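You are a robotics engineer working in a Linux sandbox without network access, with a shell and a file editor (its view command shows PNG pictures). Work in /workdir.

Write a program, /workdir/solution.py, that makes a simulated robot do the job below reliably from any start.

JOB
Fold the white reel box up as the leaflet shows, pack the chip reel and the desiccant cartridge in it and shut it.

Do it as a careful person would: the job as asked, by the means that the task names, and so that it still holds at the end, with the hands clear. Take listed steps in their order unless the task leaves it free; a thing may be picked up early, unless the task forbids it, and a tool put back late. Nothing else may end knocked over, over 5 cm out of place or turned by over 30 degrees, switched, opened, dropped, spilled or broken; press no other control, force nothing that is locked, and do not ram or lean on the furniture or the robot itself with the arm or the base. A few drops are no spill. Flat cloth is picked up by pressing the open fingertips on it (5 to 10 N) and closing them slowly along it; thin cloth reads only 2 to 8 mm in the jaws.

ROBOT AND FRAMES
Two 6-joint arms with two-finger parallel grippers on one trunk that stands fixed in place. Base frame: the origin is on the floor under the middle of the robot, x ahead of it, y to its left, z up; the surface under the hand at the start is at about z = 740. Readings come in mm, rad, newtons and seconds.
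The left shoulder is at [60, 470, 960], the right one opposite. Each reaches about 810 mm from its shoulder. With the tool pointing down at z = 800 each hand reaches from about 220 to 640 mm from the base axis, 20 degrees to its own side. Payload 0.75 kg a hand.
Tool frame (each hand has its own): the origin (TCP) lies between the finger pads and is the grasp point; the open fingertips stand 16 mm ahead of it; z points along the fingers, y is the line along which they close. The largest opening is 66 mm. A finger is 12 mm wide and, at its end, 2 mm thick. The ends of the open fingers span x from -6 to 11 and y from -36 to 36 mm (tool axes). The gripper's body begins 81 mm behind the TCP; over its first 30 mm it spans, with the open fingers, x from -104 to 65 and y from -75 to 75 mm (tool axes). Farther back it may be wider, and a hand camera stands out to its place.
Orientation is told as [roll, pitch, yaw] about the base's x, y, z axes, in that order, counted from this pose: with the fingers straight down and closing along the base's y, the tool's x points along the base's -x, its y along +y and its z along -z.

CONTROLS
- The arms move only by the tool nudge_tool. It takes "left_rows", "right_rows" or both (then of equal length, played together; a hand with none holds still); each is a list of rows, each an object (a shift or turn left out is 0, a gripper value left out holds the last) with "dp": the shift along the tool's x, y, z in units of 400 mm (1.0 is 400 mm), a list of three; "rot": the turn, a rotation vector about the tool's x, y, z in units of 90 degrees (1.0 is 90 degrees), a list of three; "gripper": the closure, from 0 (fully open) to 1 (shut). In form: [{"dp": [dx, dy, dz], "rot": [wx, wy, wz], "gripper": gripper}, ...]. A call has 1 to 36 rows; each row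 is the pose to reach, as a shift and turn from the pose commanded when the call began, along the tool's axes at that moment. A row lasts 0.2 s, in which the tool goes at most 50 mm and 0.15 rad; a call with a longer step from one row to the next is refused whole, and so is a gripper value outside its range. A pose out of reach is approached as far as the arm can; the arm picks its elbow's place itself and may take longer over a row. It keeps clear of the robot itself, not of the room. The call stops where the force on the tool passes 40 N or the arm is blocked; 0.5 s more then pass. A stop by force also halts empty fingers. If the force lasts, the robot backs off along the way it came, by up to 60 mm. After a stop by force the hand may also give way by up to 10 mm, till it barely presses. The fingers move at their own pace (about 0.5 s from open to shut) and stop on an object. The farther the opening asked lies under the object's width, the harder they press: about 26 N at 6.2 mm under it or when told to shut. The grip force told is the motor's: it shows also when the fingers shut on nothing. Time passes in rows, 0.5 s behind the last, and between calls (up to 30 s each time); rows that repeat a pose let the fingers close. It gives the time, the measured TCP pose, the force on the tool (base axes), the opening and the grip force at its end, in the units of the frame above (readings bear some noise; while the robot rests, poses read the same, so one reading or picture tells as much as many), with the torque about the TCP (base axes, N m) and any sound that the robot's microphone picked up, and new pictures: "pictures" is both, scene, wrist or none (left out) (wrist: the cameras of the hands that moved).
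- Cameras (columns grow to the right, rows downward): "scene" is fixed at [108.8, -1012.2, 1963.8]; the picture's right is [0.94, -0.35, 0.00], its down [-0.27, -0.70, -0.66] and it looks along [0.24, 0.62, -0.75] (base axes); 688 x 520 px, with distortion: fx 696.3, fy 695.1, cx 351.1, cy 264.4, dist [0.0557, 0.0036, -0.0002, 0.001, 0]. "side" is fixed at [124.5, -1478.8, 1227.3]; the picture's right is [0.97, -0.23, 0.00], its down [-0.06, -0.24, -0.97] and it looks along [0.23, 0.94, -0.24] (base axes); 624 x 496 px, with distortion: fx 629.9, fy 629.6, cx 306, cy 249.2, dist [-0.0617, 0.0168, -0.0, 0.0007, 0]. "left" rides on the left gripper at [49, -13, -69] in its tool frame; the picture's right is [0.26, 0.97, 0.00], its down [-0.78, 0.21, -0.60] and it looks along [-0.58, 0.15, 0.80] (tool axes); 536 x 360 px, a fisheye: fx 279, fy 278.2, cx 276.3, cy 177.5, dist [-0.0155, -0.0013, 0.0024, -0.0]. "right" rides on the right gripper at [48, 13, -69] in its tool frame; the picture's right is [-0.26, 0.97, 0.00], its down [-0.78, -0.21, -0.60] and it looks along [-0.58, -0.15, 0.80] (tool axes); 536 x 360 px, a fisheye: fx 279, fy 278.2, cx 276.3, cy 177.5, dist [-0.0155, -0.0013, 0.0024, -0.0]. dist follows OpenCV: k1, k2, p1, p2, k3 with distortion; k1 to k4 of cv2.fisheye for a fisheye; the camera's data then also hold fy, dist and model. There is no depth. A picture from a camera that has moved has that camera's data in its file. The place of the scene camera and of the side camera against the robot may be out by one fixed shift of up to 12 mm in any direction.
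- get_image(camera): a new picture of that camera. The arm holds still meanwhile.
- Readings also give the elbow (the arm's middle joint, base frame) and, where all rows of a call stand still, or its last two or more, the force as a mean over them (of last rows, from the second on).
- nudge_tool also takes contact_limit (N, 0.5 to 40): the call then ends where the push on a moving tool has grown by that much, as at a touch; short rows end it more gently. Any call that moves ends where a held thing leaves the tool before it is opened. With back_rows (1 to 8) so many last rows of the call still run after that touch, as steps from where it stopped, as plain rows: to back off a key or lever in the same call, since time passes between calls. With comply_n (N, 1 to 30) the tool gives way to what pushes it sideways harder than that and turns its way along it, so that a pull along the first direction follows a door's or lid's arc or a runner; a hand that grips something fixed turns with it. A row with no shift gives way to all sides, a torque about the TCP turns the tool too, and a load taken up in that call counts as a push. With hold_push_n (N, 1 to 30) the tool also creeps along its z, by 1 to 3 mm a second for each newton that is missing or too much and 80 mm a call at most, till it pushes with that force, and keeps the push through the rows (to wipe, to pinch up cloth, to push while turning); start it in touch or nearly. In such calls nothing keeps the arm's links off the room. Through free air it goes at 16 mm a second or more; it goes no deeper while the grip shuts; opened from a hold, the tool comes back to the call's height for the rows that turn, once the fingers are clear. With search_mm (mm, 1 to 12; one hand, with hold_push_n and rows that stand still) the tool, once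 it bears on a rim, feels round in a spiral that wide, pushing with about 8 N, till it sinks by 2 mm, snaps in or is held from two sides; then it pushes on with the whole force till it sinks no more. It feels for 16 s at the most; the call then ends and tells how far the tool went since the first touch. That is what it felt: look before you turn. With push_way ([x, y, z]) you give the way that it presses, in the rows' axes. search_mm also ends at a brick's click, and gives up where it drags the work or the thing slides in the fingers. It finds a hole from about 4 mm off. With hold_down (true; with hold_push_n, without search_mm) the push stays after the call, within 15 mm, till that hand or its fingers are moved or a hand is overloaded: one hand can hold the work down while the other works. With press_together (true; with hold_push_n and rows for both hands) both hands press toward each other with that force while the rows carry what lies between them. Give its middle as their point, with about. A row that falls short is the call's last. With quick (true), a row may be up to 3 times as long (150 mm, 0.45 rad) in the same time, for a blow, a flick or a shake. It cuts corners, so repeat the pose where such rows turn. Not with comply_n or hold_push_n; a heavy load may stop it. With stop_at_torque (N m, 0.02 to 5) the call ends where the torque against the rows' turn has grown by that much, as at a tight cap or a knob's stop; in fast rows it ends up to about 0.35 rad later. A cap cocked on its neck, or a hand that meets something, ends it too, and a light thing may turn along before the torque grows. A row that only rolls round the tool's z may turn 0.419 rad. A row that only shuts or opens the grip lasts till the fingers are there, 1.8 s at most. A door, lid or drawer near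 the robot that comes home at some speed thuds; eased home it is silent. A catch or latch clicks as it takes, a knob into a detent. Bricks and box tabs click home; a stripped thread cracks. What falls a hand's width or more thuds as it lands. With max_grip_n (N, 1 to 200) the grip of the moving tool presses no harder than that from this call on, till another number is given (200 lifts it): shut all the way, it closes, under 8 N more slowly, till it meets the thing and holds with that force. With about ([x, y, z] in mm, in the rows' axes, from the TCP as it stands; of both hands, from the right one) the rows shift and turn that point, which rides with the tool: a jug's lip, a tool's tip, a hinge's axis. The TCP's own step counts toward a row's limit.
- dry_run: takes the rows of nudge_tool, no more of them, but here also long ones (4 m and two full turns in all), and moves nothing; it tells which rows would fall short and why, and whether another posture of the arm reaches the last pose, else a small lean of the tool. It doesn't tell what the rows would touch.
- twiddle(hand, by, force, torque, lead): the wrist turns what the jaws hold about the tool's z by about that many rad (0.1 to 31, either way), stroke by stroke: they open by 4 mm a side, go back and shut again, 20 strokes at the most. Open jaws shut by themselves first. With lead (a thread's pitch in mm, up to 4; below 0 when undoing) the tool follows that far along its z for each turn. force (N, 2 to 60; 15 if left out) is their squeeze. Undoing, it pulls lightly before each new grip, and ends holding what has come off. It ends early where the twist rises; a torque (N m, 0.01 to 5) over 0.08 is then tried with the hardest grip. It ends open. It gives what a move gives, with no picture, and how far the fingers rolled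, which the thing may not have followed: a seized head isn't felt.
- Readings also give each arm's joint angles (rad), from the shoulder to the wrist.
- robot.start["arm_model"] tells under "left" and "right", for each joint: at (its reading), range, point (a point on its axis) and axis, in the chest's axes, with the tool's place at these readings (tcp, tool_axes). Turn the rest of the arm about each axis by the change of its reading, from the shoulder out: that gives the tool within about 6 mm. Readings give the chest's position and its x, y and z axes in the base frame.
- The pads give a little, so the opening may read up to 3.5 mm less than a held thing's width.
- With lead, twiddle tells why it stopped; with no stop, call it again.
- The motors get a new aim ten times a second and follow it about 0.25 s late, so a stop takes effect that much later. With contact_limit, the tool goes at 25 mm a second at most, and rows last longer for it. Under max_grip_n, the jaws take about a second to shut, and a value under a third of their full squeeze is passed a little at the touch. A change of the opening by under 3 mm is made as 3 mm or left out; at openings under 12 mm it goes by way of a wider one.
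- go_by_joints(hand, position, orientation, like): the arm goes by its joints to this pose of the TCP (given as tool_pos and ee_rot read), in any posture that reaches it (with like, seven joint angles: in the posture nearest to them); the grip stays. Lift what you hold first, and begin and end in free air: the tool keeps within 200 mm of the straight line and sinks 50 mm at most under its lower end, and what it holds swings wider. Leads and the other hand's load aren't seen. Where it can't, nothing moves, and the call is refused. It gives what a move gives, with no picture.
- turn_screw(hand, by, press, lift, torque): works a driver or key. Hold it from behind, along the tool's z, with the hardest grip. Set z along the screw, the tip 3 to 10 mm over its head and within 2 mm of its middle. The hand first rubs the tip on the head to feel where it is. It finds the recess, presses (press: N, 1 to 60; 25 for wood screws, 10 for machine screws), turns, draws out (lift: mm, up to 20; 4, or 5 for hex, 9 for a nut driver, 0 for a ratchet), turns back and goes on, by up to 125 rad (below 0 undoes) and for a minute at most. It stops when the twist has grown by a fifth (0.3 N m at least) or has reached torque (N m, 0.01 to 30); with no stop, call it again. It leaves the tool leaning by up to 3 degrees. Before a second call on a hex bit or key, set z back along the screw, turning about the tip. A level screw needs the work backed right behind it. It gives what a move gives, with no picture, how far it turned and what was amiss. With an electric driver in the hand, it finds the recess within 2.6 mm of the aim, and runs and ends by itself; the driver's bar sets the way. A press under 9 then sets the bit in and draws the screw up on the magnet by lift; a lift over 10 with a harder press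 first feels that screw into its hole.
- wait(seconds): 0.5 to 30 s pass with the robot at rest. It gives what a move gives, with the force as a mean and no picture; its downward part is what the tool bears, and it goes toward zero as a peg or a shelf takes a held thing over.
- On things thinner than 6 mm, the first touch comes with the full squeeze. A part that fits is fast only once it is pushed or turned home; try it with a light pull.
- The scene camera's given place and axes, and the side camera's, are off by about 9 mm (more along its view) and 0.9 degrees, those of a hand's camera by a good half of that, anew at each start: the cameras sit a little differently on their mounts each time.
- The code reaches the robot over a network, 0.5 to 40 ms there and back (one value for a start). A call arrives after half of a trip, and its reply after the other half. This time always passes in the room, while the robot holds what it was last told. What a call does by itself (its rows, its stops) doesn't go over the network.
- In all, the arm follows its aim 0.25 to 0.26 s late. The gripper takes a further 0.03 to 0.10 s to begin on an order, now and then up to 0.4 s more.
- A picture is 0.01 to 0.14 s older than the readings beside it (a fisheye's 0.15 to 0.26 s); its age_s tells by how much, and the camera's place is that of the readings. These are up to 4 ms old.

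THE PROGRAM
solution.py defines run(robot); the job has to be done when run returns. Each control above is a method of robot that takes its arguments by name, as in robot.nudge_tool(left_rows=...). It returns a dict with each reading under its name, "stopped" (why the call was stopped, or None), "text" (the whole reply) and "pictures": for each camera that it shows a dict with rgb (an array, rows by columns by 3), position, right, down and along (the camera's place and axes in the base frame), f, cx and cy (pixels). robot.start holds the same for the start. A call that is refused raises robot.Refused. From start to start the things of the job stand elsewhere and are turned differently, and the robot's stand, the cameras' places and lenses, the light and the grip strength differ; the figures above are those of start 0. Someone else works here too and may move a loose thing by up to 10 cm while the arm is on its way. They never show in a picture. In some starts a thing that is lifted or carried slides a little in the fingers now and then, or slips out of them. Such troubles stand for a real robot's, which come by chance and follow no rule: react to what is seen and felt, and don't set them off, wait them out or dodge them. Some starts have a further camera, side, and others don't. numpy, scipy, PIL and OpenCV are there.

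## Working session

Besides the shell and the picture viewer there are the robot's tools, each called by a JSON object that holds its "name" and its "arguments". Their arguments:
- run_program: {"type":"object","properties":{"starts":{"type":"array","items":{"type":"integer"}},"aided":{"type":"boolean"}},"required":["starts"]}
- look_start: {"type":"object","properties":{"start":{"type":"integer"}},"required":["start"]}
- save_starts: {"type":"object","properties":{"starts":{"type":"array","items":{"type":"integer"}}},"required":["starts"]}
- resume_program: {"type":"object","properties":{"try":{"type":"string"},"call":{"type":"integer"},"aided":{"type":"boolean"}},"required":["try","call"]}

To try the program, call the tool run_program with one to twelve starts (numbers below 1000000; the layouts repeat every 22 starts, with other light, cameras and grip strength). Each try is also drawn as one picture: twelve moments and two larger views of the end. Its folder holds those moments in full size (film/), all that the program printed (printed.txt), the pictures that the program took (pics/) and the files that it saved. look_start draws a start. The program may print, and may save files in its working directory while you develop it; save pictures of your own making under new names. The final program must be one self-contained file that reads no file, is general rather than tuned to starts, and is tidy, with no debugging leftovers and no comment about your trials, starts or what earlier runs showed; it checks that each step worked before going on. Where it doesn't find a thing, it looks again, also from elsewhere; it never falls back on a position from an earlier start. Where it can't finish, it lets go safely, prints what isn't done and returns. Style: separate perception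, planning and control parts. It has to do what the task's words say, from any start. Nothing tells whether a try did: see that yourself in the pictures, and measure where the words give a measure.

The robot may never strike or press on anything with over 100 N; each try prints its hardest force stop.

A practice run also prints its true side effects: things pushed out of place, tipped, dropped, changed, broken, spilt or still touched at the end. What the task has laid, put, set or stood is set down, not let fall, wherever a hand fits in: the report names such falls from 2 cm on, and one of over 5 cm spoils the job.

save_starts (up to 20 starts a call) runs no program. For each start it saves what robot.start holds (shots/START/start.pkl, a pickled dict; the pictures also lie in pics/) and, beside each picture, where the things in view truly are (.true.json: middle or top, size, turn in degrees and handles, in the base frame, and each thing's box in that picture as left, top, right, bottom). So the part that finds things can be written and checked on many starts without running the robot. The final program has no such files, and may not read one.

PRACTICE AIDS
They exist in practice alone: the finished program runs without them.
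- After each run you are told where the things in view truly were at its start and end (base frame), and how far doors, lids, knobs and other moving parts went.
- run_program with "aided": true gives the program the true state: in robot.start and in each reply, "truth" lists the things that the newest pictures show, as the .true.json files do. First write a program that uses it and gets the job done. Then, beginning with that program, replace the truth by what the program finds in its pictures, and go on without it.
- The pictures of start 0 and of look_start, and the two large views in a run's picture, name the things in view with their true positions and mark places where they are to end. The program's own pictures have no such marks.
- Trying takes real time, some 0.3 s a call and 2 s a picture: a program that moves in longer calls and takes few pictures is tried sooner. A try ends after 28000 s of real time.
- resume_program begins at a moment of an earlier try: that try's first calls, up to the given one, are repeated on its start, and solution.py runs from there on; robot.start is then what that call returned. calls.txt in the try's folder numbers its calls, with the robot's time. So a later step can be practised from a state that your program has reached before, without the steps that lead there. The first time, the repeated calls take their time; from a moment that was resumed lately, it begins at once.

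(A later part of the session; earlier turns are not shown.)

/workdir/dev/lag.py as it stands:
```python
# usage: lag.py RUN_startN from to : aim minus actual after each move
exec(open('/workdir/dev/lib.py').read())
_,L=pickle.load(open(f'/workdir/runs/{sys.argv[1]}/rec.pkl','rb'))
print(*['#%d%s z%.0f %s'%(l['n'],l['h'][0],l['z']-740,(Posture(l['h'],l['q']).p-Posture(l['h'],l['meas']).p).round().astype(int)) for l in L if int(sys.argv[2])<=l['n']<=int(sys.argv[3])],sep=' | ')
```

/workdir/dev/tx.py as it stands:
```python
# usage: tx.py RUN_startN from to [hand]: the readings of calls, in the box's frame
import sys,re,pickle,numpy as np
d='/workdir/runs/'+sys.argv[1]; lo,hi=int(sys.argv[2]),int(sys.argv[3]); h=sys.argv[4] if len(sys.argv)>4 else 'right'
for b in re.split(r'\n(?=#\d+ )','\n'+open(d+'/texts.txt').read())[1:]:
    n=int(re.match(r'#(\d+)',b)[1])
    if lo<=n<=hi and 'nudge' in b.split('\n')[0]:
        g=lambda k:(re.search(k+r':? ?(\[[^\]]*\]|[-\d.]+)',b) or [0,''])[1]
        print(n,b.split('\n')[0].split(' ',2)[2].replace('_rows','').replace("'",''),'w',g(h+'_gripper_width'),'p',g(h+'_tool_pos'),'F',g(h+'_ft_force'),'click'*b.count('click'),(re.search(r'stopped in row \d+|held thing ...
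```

View /workdir/v/a.png

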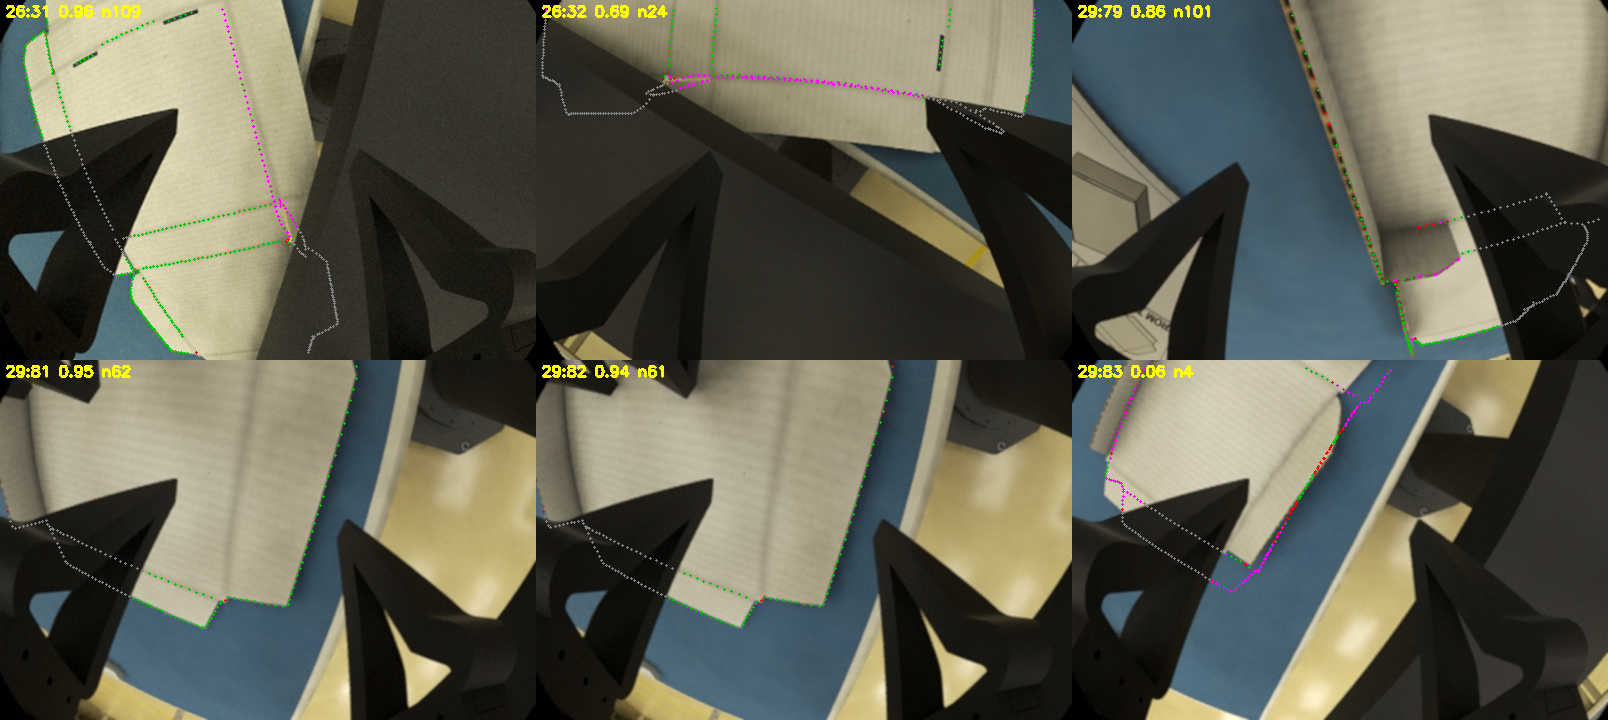

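```bash
cd /workdir && python3 dev/tx.py 109_start29 478 488 right | cut -c1-170; grep -A1 "^#473\|^#452" runs/109_start29/log.txt | grep "=>" | cut -c1-120; python3 dev/lag.py 109_start29 477 488 | cut -c1-200; python3 dev/lag.py 109_start40 666 676 | cut -c1-200;  python3 dev/lag.py 109_start29 457 464 | cut -c1-200
```

```text
478 {right: 4} w 65.9 p [410.7, 95.2, 752.3] F [-3.1, -3.7, 10.4]  
479 {right: 3} w 65.9 p [397.2, 100.8, 751.9] F [-2.2, -2.5, 18.8]  
482 {left: 19} w 65.9 p [397.1, 101.0, 751.8] F [-1.2, -2.9, 19.4]  
483 {left: 4} w 65.9 p [397.0, 101.0, 751.8] F [-2.3, -2.8, 18.9]  
484 {left: 2} w 65.9 p [397.0, 101.0, 751.8] F [-2.9, -2.8, 17.5]  
485 {left: 1} w 65.9 p [397.0, 101.0, 751.8] F [-3.0, -3.8, 18.0]  
486 {left: 2} w 65.9 p [397.1, 101.1, 751.9] F [-2.6, -2.5, 17.9]  
488 {left: 8} w 65.9 p [397.1, 101.1, 751.9] F [-2.5, -3.1, 19.4]  
   => wing-=9~1/7.4 E(1,4,0.4)[404 -137 y-6 ] r80:0.88
   => wing-=91~10/40.9 E(4,5,0.0)[410 -139 y-12 ] OFF wing- 91/41 l83:X r84:X
#478r z3 [ 0 -1  0] | #479r z3 [13 -6  0] | #482l z34 [ 1  3 -1] | #483l z31 [3 4 2] | #484l z25 [8 3 3] | #485l z20 [11  3  4] | #486l z20 [ -9 -10   4] | #488l z80 [0 0 0]
#666l z3 [ 2 -1  0] | #667l z3 [0 0 0] | #670r z38 [0 0 1] | #674r z298 [1 0 1] | #674r z298 [1 0 1] | #676r z126 [-3  0 -5]
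#457l z3 [ 4 -1 -1] | #458l z4 [0 0 0] | #461r z38 [ 1 -3  1] | #462r z174 [-1  0 -1] | #464r z168 [  1  -4 -18]
```

```bash
cd /workdir && sed -n '/^def panel_blocks/,/^class Room/p' src/e_plan.py | head -42; for s in 22 23 24 25 27 29 34 40 43; do l=$(grep " tuck" runs/109_start$s/log.txt | head -1); n=$(grep -n "" runs/109_start$s/calls.txt >/dev/null; echo "$l" | sed 's/#\([0-9]*\).*/\1/'); echo "$s $(echo $l | sed 's/[rl][0-9]*:[0-9.X]*//g' | cut -c1-70) $(grep -A1 " tuck" runs/109_start$s/log.txt | sed -n 2p | sed 's/=[0-9]*~[0-9]*//g; s/E(.*)//' | cut -c6-62) $(grep -h 'side.=' runs/109_start$s/log.txt | grep -v END | grep -o '/[89][0-9]\.[0-9]' | tr -d '\n')"; done; python3 dev/lag.py 109_start24 424 436 | cut -c1-400
```

```text
def panel_blocks(box):
    blocks = []
    for name in NAMES:
        low, high = np.min(PANELS[name][3], 0), np.max(PANELS[name][3], 0)
        blocks.append(Block(box.at(*(low + high) / 2, CARD / 2, name), box.frames[name][0], vec(*(high - low) / 2, CARD / 2)))
    return blocks


def raised_blocks(box, but=()):
    """The panels that stand up from the table, leaving out some and all that they carry."""
    return [block for name, block in zip(NAMES, panel_blocks(box))
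            if block.centre[2] > TABLE + 6 and not set(_lineage(name)) & set(but)]


def tipped_blocks(box, pinned, degrees):
    """The panels that rise when the box is tipped about the crease of a pinned one, all along their way."""
    axis, centre = box.hinges[pinned]
    rising = [block for block, stays in zip(panel_blocks(box), CARRIES[:, HINGES.index(pinned)]) if not stays]
    return [Block(centre + R @ (block.centre - centre), R @ block.R, block.half)
            for R in (turn(axis, -angle) for angle in np.linspace(8, degrees, 4)) for block in rising]


def lid_blocks(box, *shapes):
    """The lid and its flaps with the back wall and the lid at some pairs of angles."""
    return [block for back, lid in shapes for name, block in zip(NAMES, panel_blocks(box.folded({'back': back, 'lid': lid})))
            if 'lid' in _lineage(name)]


PLATFORM = Block(vec(-135, 0, 808), np.eye(3), vec(300, 900, 27))
KEEP_OUT = Block(PLATFORM.centre, PLATFORM.R, PLATFORM.half + 16)
MAST = Block(vec(-60, 0, 1200), np.eye(3), vec(60, 60, 400))

# Balls that cover a hand, in tool axes: x, y, z, radius. Those of the fingers count y from the pad.
FINGER_BALLS = np.array([(3.5, 2, 11, 5), (3, 5, 1, 8), (2, 9, -12, 12), (0, 13, -30, 17), (-3, 17, -52, 24), (-3, 18, -74, 26)], float)
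BODY_BALLS = np.array([(0, -56, -96, 26), (0, 56, -96, 26), (0, -22, -102, 28), (0, 22, -102, 28), (49, 0, -76, 25),
                       (-80, 0, -112, 37), (-48, 0, -126, 28), (0, 0, -135, 40), (0, 0, -170, 36), (0, 0, -200, 36)], float)
FINGERS = 2 * len(FINGER_BALLS)
LOAD_BALLS = {None: np.zeros((0, 4)), 'cartridge': np.array([(TIP_X + x, 0, 10, 24) for x in (-14, 14)]),
              'reel': np.array([(TIP_X + x, 0, TIP_Z + REEL_RADIUS - BITE + z, 30) for x, z in (polar(64, a) for a in range(0, 360, 40))])}


def arm_balls(kinematics, q, gap, load=None):
22 #395 t986 tuck   {0.58 r f1s0 E(-1,1,-0.1)} <click> <click>  front/89.6 top/79.6 inner/99.4 [412 -31 y-5 ] OFF top 85 /93.9/83.0/95.2
23 #331 t784 tuck   {0.37 r f1s0 E(-1,-4,-0.9)} <click> <click>  front/89.6 top/79.4 inner/99.6 [437 -8 y-11 ] OFF top 85 /95.0/88.3
24 #406 t1030 tuck   {0.43 r f1s-12 E(-1,1,0.1)}  front/52.1 top/53.5 inner/64.2 [476 6 y23 ] OFF top 58/5 /94.0/87.7/93.2
25 #382 t939 tuck   {0.60 r f1s0 E(8,5,-0.3)} <click> <click>  front/89.5 top/79.8 inner/99.3 [446 -14 y-12 ] OFF top 8 /94.3/86.4/94.0
27 #374 t896 tuck   {0.48 r f1s12 E(-2,-1,-0.1)} <click> <click>  front/89.6 top/79.3 inner/99.7 [431 -10 y-13 ] OFF top 8 /94.3/88.9
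29 #363 t906 tuck   {0.57 r f1s12 E(4,3,-0.1)} <click> <click>  front/89.6 top/79.5 inner/99.6 [430 -12 y-19 ] OFF top 8 /94.5/81.9/96.1
34 #401 t1022 tuck   {0.20 r f1s12 E(6,-1,0.1)} <click> <click>  front/89.5 top/79.8 inner/99.3 [349 13 y-11 ] OFF back e /95.0/80.7/96.3
40 #532 t1518 tuck   {0.57 r f1s12 E(-4,3,0.2)}  front/89.6 top/78.2 inner/100.8 [417 -33 y8 ] OFF top 85 /89.7/92.2
43 #388 t991 tuck   {0.48 r f1s12 E(-0,5,0.4)}  front/89.6 top/77.3 inner/101.7 [395 13 y-11 ] OFF top 8 /94.3/91.7
#424r z111 [ 1 -1  0] | #426r z45 [3 1 4] | #427r z7 [3 0 3] | #428l z38 [ 1 -2  2] | #429l z320 [0 0 1] | #430r z6 [-1  2  1] | #431r z6 [0 2 1] | #432r z6 [-1  1  1] | #433r z90 [ 1 -1 -1] | #434r z320 [-2  1  2] | #435r z9 [ 3 -3  0]
```

```bash
cd /workdir && wc src/*.py && cat src/g_job.py
```

```text
   335   1775  13335 src/a_geom.py
   447   2999  23677 src/b_vision.py
   104    768   6016 src/c_find.py
   216   1340  10880 src/e_plan.py
   350   2833  20936 src/e_plan2.py
   387   2677  22003 src/e_plan3.py
   196    995   9567 src/f_control.py
   568   2404  25018 src/g_job.py
  2603  15791 131432 total

# ======================================================================================================
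# Control: getting about, and looking
# ======================================================================================================

class Mover:
    """Both hands, and moves that keep clear of all that is known to be on the table."""

    def __init__(self, robot):
        self.estimate = Estimate()
        self.rig, self.planner = Rig(robot, self.estimate), Planner(self.estimate)

    @property
    def box(self):
        return self.estimate.box()

    @property
    def things(self):
        return self.planner.things

    def angle(self, name):
        return self.box.angles[name]

    def room(self, hand, load=None):
        return self.planner.room(hand, self.box).beside(self.rig.balls(other(hand)), load)

    def go(self, hand, aim, load=None):
        """Take a clear way through the air."""
        room = self.room(hand, load)
        goal, margin = room.kinematics.joints(aim.tcp, aim.R)
        if margin < -.03:
            raise Unreachable(f'the {hand} hand cannot reach')
        self.rig.travel(hand, room.way(self.rig.arms[hand].q, goal, max(aim.gap, self.rig.aim(hand).gap)), aim)

    def withdraw(self, *hands):
        for hand in hands or HANDS:
            if np.linalg.norm(self.rig.aim(hand).tcp - rest_aim(hand).tcp) > 5:
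                self.go(hand, rest_aim(hand))

    def lift_off(self, *hands, height=35.):
        for hand in hands:
            self.rig.let_up(hand)
        self.rig.move_both({hand: [self.rig.aim(hand).free().shifted(height * EZ)] for hand in hands})

    def let_go(self):
        """Bring the hands clear from wherever a step was broken off."""
        low = {hand: self.rig.actual(hand).free().but(gap=min(self.rig.width(hand) + 25, OPEN), hold=2)
               for hand in HANDS if self.rig.actual(hand).point[2] < TABLE + 220}
        while low:
            ways = [(hand, [aim.shifted(length * unit(EZ - back * aim.R[:, 2]), pace=10) for length in (25, 60)])
                    for hand, aim in low.items() for back in (1, 0, 9)]
            hand, way = max(ways, key=lambda way: self.room(way[0]).ease(way[1]))
            self.rig.let_up(hand)
            with suppress(Failure):
                self.rig.move(hand, low.pop(hand), *way)
        for hand in 2 * HANDS:
            with suppress(Failure):
                self.withdraw(hand)


class Observer(Mover):
    """Keeps the estimate of the box and the sites of the things up to date."""

    def views(self, shots):
        return [(self.estimate.camera(shot)[0], shot.tones) for shot in shots]

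    def shot_from(self, hand, aim):
        self.go(hand, aim)
        return self.rig.shot(hand)

    def survey(self, shift=0.):
        """Pictures of the whole table."""
        shots = []
        for hand in HANDS:
            shots += [self.shot_from(hand, aim.shifted(shift * EX)) for aim in survey_aims(hand)]
            self.withdraw(hand)
        return shots + [self.rig.shot('scene')]

    def find_box(self, nearby):
        """Look for the box, first near its last place if it has one; gives the pictures."""
        for shift in (0, 50, -40):
            shots = self.survey(shift)
            if locate_box(self.estimate, shots, self.views(shots), nearby and shift >= 0):
                return shots
        raise Failure('the box was not found')

    def find_things(self, names, shots):
        for name in names:
            for shift in (50, -40, None):
                site, shown = find_thing(self.views(shots), name, self.planner.blocks(name) + panel_blocks(self.box))
                if shown.sum() > .6:
                    self.things[name] = site
                    break
                if shift is None:
                    raise Failure(f'the {name} was not found')
                shots = shots + self.survey(shift)

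    def get_bearings(self):
        """Find everything, and learn the arms' errors from close looks at the blank."""
        for hand in HANDS:
            self.rig.synchronise(hand, 20)
            self.rig.shot(hand)
        self.withdraw()
        shots = self.find_box(nearby=False)
        self.find_things(('leaflet', 'reel'), shots)
        for hand in HANDS:
            for aim in self.planner.close_looks(self.box, hand):
                self.estimate.update(self.shot_from(hand, aim))
            self.withdraw(hand)
        self.find_things(('leaflet', 'reel', 'cartridge'), shots)
        self.planner.edge = find_table_edge(self.views(shots))
        return self.views(shots)

    def glance(self, hand):
        """Update the estimate from where a hand is; tells whether the box was seen."""
        return self.estimate.update(self.rig.shot(hand)) is not None

    def inspect(self, *names):
        """Measure the place of the box and the angles of some panels; gives the pictures."""
        self.estimate.loosen_place(3, .02)
        for name, angle in self.box.angles.items():
            self.estimate.loosen_angle(name, 1.5 if abs(angle) > 4 else .5)
        shots, seen = [], False
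        for hand, aim in self.planner.viewpoints(self.estimate.shapes(self.box)[0], ('base', *names)[-1]):
            with suppress(Unreachable):
                shots.append(self.shot_from(hand, aim))
                seen = self.estimate.update(shots[-1], .6, 50) or seen
            self.withdraw(hand)
            if seen and all(self.estimate.angle_spread(name) < 2.5 for name in names):
                break
        return shots if seen else self.find_box(nearby=True)

    def seen_in_box(self, shape, spread):
        """Where (u, v) a thing lies in the open box, if it does."""
        for _ in range(2):
            views = self.views(self.inspect())
            site, shown = fit_site(views, shape, self.box.site, spread)
            if shown.max() > .3:
                return self.box.local(vec(*site[:2], TABLE))[:2]
        return None


# ======================================================================================================
# Control: skills
# ======================================================================================================

def front_shapes(*shapes):
    return [{'front': (front, 3), 'top': (top, 3), 'inner': (inner, 3)} for front, top, inner in shapes]


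def lid_shapes(*shapes):
    return [{'back': (back, 3), 'lid': (lid, 3)} for back, lid in shapes]


# What to expect of the hinges after some skills: angle and spread.
CURLED = front_shapes((9, 0, 0), (15, 5, 2), (25, 8, 2), (36, 12, 2), (47, 29, 2), (49, 42, 2))
BENT_OVER = front_shapes((49, 42, 2), (50, 50, 25), (51, 53, 62), (42, 55, 50))
TUCKED = {'front': (89.5, 1), 'top': (85, 1.5), 'inner': (94, 1.5), 'front ear+': (89.6, .5), 'front ear-': (89.6, .5), 'side+': (89.7, 1), 'side-': (89.7, 1)}
RAISED = lid_shapes((35, 9), (26, 6), (44, 12), (35, 20), (35, 30), (18, 30), (1, 28), (2, 0))
AJAR = {'back': (90.3, .7), 'lid': (75, 3), 'back ear+': (90, .5), 'back ear-': (90, .5)}
SHUT = {'back': (87.7, 1), 'lid': (94, 1.5), 'flap': (86, 1)}
SPRUNG = [shape | {'flap': (60, 10)} for shape in lid_shapes((50, 50), (42, 44), (38, 30), (38, 18), (35, 9), (60, 53), (72, 56), (84, 66), (86, 77))]


class Worker(Observer):
    """Each skill brings the box to where it can be done, does it, and tells the estimate what to expect."""

    def prepare(self, step):
        """Slide the box to where a step can be done, and plan it."""
        plan = self.planner.plan(self.box, step)
        for tried in range(4):
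            site = self.planner.site_for(self.box, step) if plan.ease < Planner.FAIR - .07 * tried else None
            if site is None:
                break
            self.slide_box(site)
            plan = self.planner.plan(self.box, step)
        return plan

    def begin(self, step, here=False):
        """Bring both hands to their starts and pin the box; gives the plan and the rest of the working hand's path."""
        for tried in range(4):
            plan = self.planner.plan(self.box, step) if here else self.prepare(step)
            if plan.ease < -.15:
                raise Unreachable('the hands cannot reach the box')
            planned, helper = self.box, other(plan.hand)
            if plan.helper:
                self.go(helper, plan.helper(planned)[0][0])
            self.go(plan.hand, plan.way.path(planned)[0][0].but(gap=OPEN))
            if (self.glance(plan.hand) or tried) and np.linalg.norm(self.box.origin - planned.origin) < 8:
                break
            self.withdraw(plan.hand, helper)
            self.inspect()
        else:
            raise Failure('the box does not keep still')
        if plan.way.pins:
            _, touch, (press,) = plan.helper(self.box)
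            self.rig.move(helper, *touch)
            self.rig.push(helper, press.force, -EZ)
            self.estimate.loosen_place(2, .012)
            self.glance(plan.hand)
        (start,), *stages = plan.way.path(self.box)
        if start.gap < OPEN:
            self.rig.move(plan.hand, start.but(hold=1))
        return plan, stages

    def end(self, plan):
        if plan.way.pins:
            self.lift_off(other(plan.hand))
        self.withdraw(plan.hand, other(plan.hand))

    def follow(self, hand, stages):
        for stage in stages:
            self.rig.move(hand, *stage)

    def slide_box(self, site):
        """Move the box toward a site, as far as one hold allows."""
        box, walls = self.box, tuple(name for name in WALLS if self.angle(name) > 72)
        for share in (1, .7, .45, .25):
            goal = box.site + share * (site - box.site)
            if walls and self.planner.plan(box, carry_step(walls, goal)).ease > .1:
                return self.carry(walls, goal)
            ease, paths = self.planner.drag(box, goal) if not walls or share < .5 else (-1, None)
            if ease > -.1:
                return self.drag(paths, goal)
        raise Unreachable('the box cannot be moved to where it is needed')

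    def carry(self, walls, site):
        plan, stages = self.begin(carry_step(walls, site), here=True)
        self.rig.move(plan.hand, *sum(stages, []))
        self.estimate.expect_place(*site, 5, .04)
        self.estimate.loosen_angle(plan.way['name'], 2.5)
        self.end(plan)
        self.inspect()

    def drag(self, paths, site):
        """Clamp the blank lightly between the fingertips of both hands, and slide it over the table."""
        strokes = {hand: np.linalg.norm(path[-1].point - path[0].point) + 1 for hand, path in paths.items()}

        def clamping(hand, i, depth=6, force=2.5):
            aim, inward = paths[hand][i], unit(paths[other(hand)][i].point - paths[hand][i].point)
            return aim.shifted(depth * inward, force=aim.force + force * inward, pace=6 * strokes[hand] / max(strokes.values()))

        for hand, path in paths.items():
            self.go(hand, path[0].free().shifted(35 * EZ))
        self.rig.move_both({hand: [path[0].free().shifted(6 * EZ), path[0].but(force=-4 * EZ, hold=1), clamping(hand, 0).but(pace=2, hold=1)]
                            for hand, path in paths.items()})
        self.estimate.expect_place(*site, 10, .04)
        for i in range(1, len(paths['left'])):
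            self.rig.move_both({hand: [clamping(hand, i)] for hand in HANDS}, hold_push_n=3)
        self.rig.move_both({hand: [clamping(hand, -1, -2).but(force=NO_FORCE, pace=4)] for hand in HANDS})
        self.lift_off(*HANDS)
        self.withdraw()
        self.inspect()

    def meet_edge(self, hand, edge):
        """Slide a fingertip along the table until it bears on an edge; gives how far that is from the plan."""
        way, table = unit(edge.force), self.rig.actual(hand).point[2]
        last, extra = self.rig.actual(hand).point, 0.
        for _ in range(6):
            self.rig.push(hand, edge.force + extra * way - (3 - extra / 2) * EZ, way)
            point = self.rig.actual(hand).point
            beyond, moved, last = (point - edge.point) @ way, (point - last) @ way, point
            if beyond > 6 or point[2] > table + 2.2:
                raise Failure('the fingertip went over the edge')
            if moved < .8:
                if beyond > -2 or extra > 3:
                    break
                extra += 2
        return way * beyond + EZ * (point - edge.point)[2]

    def roll(self, name):
        plan, (approach, (edge,), *strokes) = self.begin(roll_step(name))
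        self.rig.move(plan.hand, *approach)
        shift = self.meet_edge(plan.hand, edge)
        self.estimate.expect_angle(name, 8, 5)
        self.follow(plan.hand, ([aim.shifted(shift) for aim in stroke] for stroke in strokes))
        self.end(plan)

    def tilt(self, name):
        plan, stages = self.begin(tilt_step(name))
        self.estimate.loosen_angle(plan.way['name'], 3.5)
        self.estimate.expect_angle(name, 9, 5)
        self.follow(plan.hand, stages)
        self.end(plan)

    def fold(self, name, final, dwell=0):
        plan, (approach, *strokes, leave) = self.begin(fold_step(name, final))
        hand, crease = plan.hand, Crease.of(self.box, name, plan.way['along'])
        self.estimate.expect_angle(name, max(final - 58, self.angle(name)), 10)
        for ear in (ear for ear in HINGES if PANELS[ear][0] == name and final > 110):
            self.estimate.expect_angle(ear, self.angle(ear) - 15, 10)
        self.rig.move(hand, *approach, *strokes[0])
        with suppress(Stopped):
            for stroke in strokes[1:] + 3 * (final > 110) * [[strokes[-1][-1].but(hold=1)]]:
                if crease.angle(self.rig.actual(hand).point, 2) < final - 2:
                    self.rig.insist(hand, .75)
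                    self.rig.move(hand, *stroke)
            if dwell:
                self.rig.wait(dwell)
        self.rig.let_up(hand)
        self.rig.move(hand, *leave)
        self.end(plan)

    def turn_ear(self, name, final):
        plan, (*strokes, leave) = self.begin(ear_step(name, final))
        self.estimate.expect_angle(name, 84, 10)
        self.estimate.loosen_angle(PANELS[name][0], 3)
        self.follow(plan.hand, strokes)
        self.rig.wait(8)
        self.rig.move(plan.hand, *leave)
        self.end(plan)

    def curl(self):
        plan, stages = self.begin(front_step(curl_path, -2))
        self.estimate.outcomes = CURLED
        self.follow(plan.hand, stages)
        self.end(plan)

    def tuck(self):
        again = self.angle('inner') > 35
        plan, (over, down, pinch, leave) = self.begin(front_step(partial(tuck_path, again=again), 3))
        self.estimate.outcomes = BENT_OVER[2:] if again else CURLED[-2:]
        self.rig.move(plan.hand, *over)
        self.estimate.outcomes = TUCKED, *BENT_OVER
        self.rig.move(plan.hand, *down)
        self.lift_off(other(plan.hand))
        self.withdraw(other(plan.hand))
        self.estimate.loosen_place(3, .015)
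        for _ in range(3):
            self.rig.move(plan.hand, *pinch)
            if self.rig.clicks >= 2:
                break
        self.rig.move(plan.hand, *leave)
        self.withdraw()

    def seat_tabs(self):
        plan, stages = self.begin(seat_step())
        self.estimate.outcomes = TUCKED, *BENT_OVER[2:]
        self.follow(plan.hand, stages)
        self.end(plan)

    def raise_lid(self):
        plan, (*stages, leave) = self.begin(raise_step(flat=self.angle('back') + self.angle('lid') < 8))
        self.estimate.loosen_angle('flap', 5)
        self.estimate.outcomes = RAISED
        self.follow(plan.hand, stages)
        self.rig.wait(10)
        self.rig.move(plan.hand, *leave)
        self.end(plan)

    def nudge_reel(self, heading, off, goal):
        plan, stages = self.begin(nudge_step(heading, off, goal))
        self.follow(plan.hand, stages)
        self.end(plan)

    def take(self, name):
        """Pick a thing up from the table; gives the hand that holds it."""
        for _ in range(6):
            plan = self.planner.take(self.box, name)
            if plan.ease < -.15:
                raise Unreachable(f'the {name} is out of reach')
            hand, expected = plan.hand, self.things[name]
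            views = self.views([self.shot_from(hand, plan.way.path(expected)[0][0])])
            site, shown = fit_site(views, SHAPES[name], expected, vec(6, 6, .1))
            if shown[0] < .3:
                self.withdraw(hand)
                self.find_things([name], self.survey())
                continue
            self.things[name] = site
            _, grip, lift = plan.way.path(site)
            self.follow(hand, (grip, lift))
            if self.holds(hand, name):
                del self.things[name]
                if name == 'reel':
                    self.things['holder'] = site
                return hand
            self.let_go()
            self.find_things([name], self.survey())
        raise Failure(f'the {name} could not be picked up')

    def holds(self, hand, name):
        return abs(self.rig.width(hand) - {'reel': REEL_WIDTH, 'cartridge': 2 * CARTRIDGE[1]}[name]) < 6

    def lay(self, hand, name, path):
        (above,), *stages = path
        self.go(hand, above, name)
        if not self.holds(hand, name):
            raise Failure(f'the {name} slipped out of the fingers')
        self.follow(hand, stages)

    def tuck_flap(self, plan, downs):
        """With the lid held ajar, get the flap behind the front wall; tells whether the lid has then sunk under the hand on it."""
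        front, rear = plan.hand, other(plan.hand)
        self.estimate.loosen_place(2, .015)
        self.estimate.outcomes = AJAR,
        self.glance(front)
        self.estimate.outcomes = SHUT, *SPRUNG
        *_, sweep, rub, release, _, _ = plan.way.path(self.box)
        self.rig.move(front, *sweep)
        for down in downs:
            self.rig.move_both({front: rub, rear: [down]})
            if self.rig.lag(rear)[2] > -5.5:
                break
        self.rig.move(front, *release)
        return self.rig.lag(rear)[2] > -6.5

    def close_lid(self):
        plan, (block, clear, *_) = self.begin(shut_step())
        front, rear = plan.hand, other(plan.hand)
        behind, over, downs, off = plan.helper(self.box)
        self.rig.move(front, *block)
        self.estimate.outcomes = SPRUNG
        self.rig.move(rear, *over)
        self.rig.move(front, *clear)
        if self.rig.lag(rear)[2] < -8 or not self.tuck_flap(plan, downs):
            self.rig.move(rear, over[-1].free(), over[-2].free(), *behind)
            raise Failure('the lid does not go down')
        *_, press, leave = plan.way.path(self.box)
        self.rig.move(front, *press)
        self.rig.move(rear, *off)
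        self.rig.wait(15)
        self.rig.move(front, *leave)
        self.estimate.outcomes = SHUT, SPRUNG[-2]
        self.end(plan)
        self.estimate.outcomes = SHUT, *SPRUNG


# ======================================================================================================
# The job
# ======================================================================================================

class Job(Worker):
    """The steps in the leaflet's order; each is measured, and repeated if it has not worked."""

    def attempt(self, what, skill, panels):
        """Try a skill, and look at what it has done."""
        try:
            skill()
        except Failure as trouble:
            print(f'{what}: {trouble}')
            self.let_go()
            self.estimate.loosen_place(8, .05)
        self.inspect(*panels)

    def achieve(self, what, done, skill, panels, tries=5):
        for _ in range(tries):
            if not done():
                self.attempt(what, skill, panels)
        if not done():
            raise Failure(f'{what} did not work')

    def stand_up(self, name, least, final, dwell):
        """Bend a panel a little so that a fingertip fits under it, then fold it over so far that it springs back upright."""
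        finals = [final]

        def skill():
            if self.angle(name) < 5:
                return self.tilt(name) if max(map(self.angle, WALLS)) > 72 else self.roll(name)
            if self.angle(name) > least - 25:
                finals.append(min(finals[-1] + max(least - self.angle(name), 1), 165))
            self.fold(name, finals[-1], dwell)

        self.achieve(f'folding {name}', lambda: self.angle(name) >= least, skill, [name], 7)

    def clear_space(self, views):
        """Put the cartridge aside if it lies where the blank needs to turn."""
        site = self.planner.parking(self.box, lambda points: bare_mat(views, points))
        if site is not None:
            hand = self.take('cartridge')
            self.lay(hand, 'cartridge', self.planner.set_down(self.box, hand, site))
            self.things['cartridge'] = site
            self.withdraw()

    def fold_sides(self):
        for name in self.planner.order_of_sides(self.box):
            self.stand_up(name, 88, 151, 18)

    def fold_ears(self, names=EARS, least=83.5):
        for name in names:
            finals = iter((147, 151, 153, 155, 155))
            self.achieve(f'folding {name}', lambda: self.angle(name) >= least, lambda: self.turn_ear(name, next(finals)), [name])

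    def fold_front(self):
        """Roll the front in over the ears, and press it till both tabs have clicked into their slots."""
        panels = ['front', 'top', 'inner']

        def stands():
            return self.angle('front') > 84 and self.angle('top') + self.angle('inner') > 165

        def skill():
            if self.angle('front') < 5:
                return self.tilt('front')
            if self.angle('front') < 35:
                return self.curl()
            if not stands():
                self.rig.clicks = 0
                for side in WALLS[:2]:
                    if self.angle(side) < 88:
                        self.fold(side, 97)
            self.tuck()
            self.inspect(*panels)
            if stands():
                self.seat_tabs()

        self.achieve('rolling the front wall in', lambda: stands() and self.rig.clicks >= 2, skill, panels, 8)

    def fold_lid(self):
        for name, least, final, dwell in (('wing+', 85.5, 149, 12), ('wing-', 85.5, 149, 12), ('flap', 52, 124, 0)):
            self.stand_up(name, least, final, dwell)

    def fold_back(self):
        """An ear that has sprung out would keep the back wall down."""
        def skill():
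            for ear in EARS[:2]:
                self.estimate.loosen_angle(ear, 7)
                self.inspect(ear)
            self.fold_ears(EARS[:2], 82.5)
            self.raise_lid()

        self.achieve('raising the back wall', lambda: self.angle('back') > 20, skill, ['back', 'lid'], 4)

    def pack(self, name):
        step = lay_step(name, self.planner.take(self.box, name).hand)
        self.prepare(step)
        hand = self.take(name)
        self.lay(hand, name, self.planner.plan(self.box, replace(step, hands=(hand,))).way.path(self.box))
        self.withdraw()

    def pack_reel(self):
        """Lay the reel in, and centre it between the places where the wings will come down."""
        self.pack('reel')
        goal = vec(.37 * (max(self.angle('wing-'), 90) - max(self.angle('wing+'), 90)), 4)
        for _ in range(4):
            place = self.seen_in_box(SHAPES['lying reel'].raised(CARD), vec(10, 10, .01))
            if place is None:
                raise Failure('the reel does not lie in the box')
            if abs(place - goal).max() < 5.5:
                return
            heading = max((45, 135, 225, 315), key=lambda heading: (place - goal) @ polar(1, heading))
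            with suppress(Unreachable):
                self.nudge_reel(heading, place @ polar(1, heading), goal @ polar(1, heading))

    def pack_cartridge(self):
        self.pack('cartridge')
        if self.seen_in_box(SHAPES['cartridge'].raised(CARD + REEL_WIDTH), vec(12, 12, .9)) is None:
            raise Failure('the cartridge does not lie in the box')

    def shut(self):
        self.achieve('shutting the lid', lambda: self.angle('back') + self.angle('lid') > 174, self.close_lid, ['lid'])

    def steps(self):
        return {'find the things': lambda: self.clear_space(self.get_bearings()), 'fold the sides up': self.fold_sides,
                'fold the ears in': self.fold_ears, 'roll the front wall in': self.fold_front, 'fold the wings and the flap': self.fold_lid,
                'raise the back wall': self.fold_back, 'pack the reel': self.pack_reel, 'pack the cartridge': self.pack_cartridge,
                'shut the box': self.shut}


def run(robot):
    job = Job(robot)
    for done, step in enumerate(job.steps().values()):
        try:
            step()
        except (Failure, robot.Refused) as trouble:
            print(f'Stopped, since {trouble}. Not done: {", ".join(list(job.steps())[done:])}.')
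            with suppress(Failure, robot.Refused):
                job.let_go()
            return
    print('The box is folded, packed and shut.')
```

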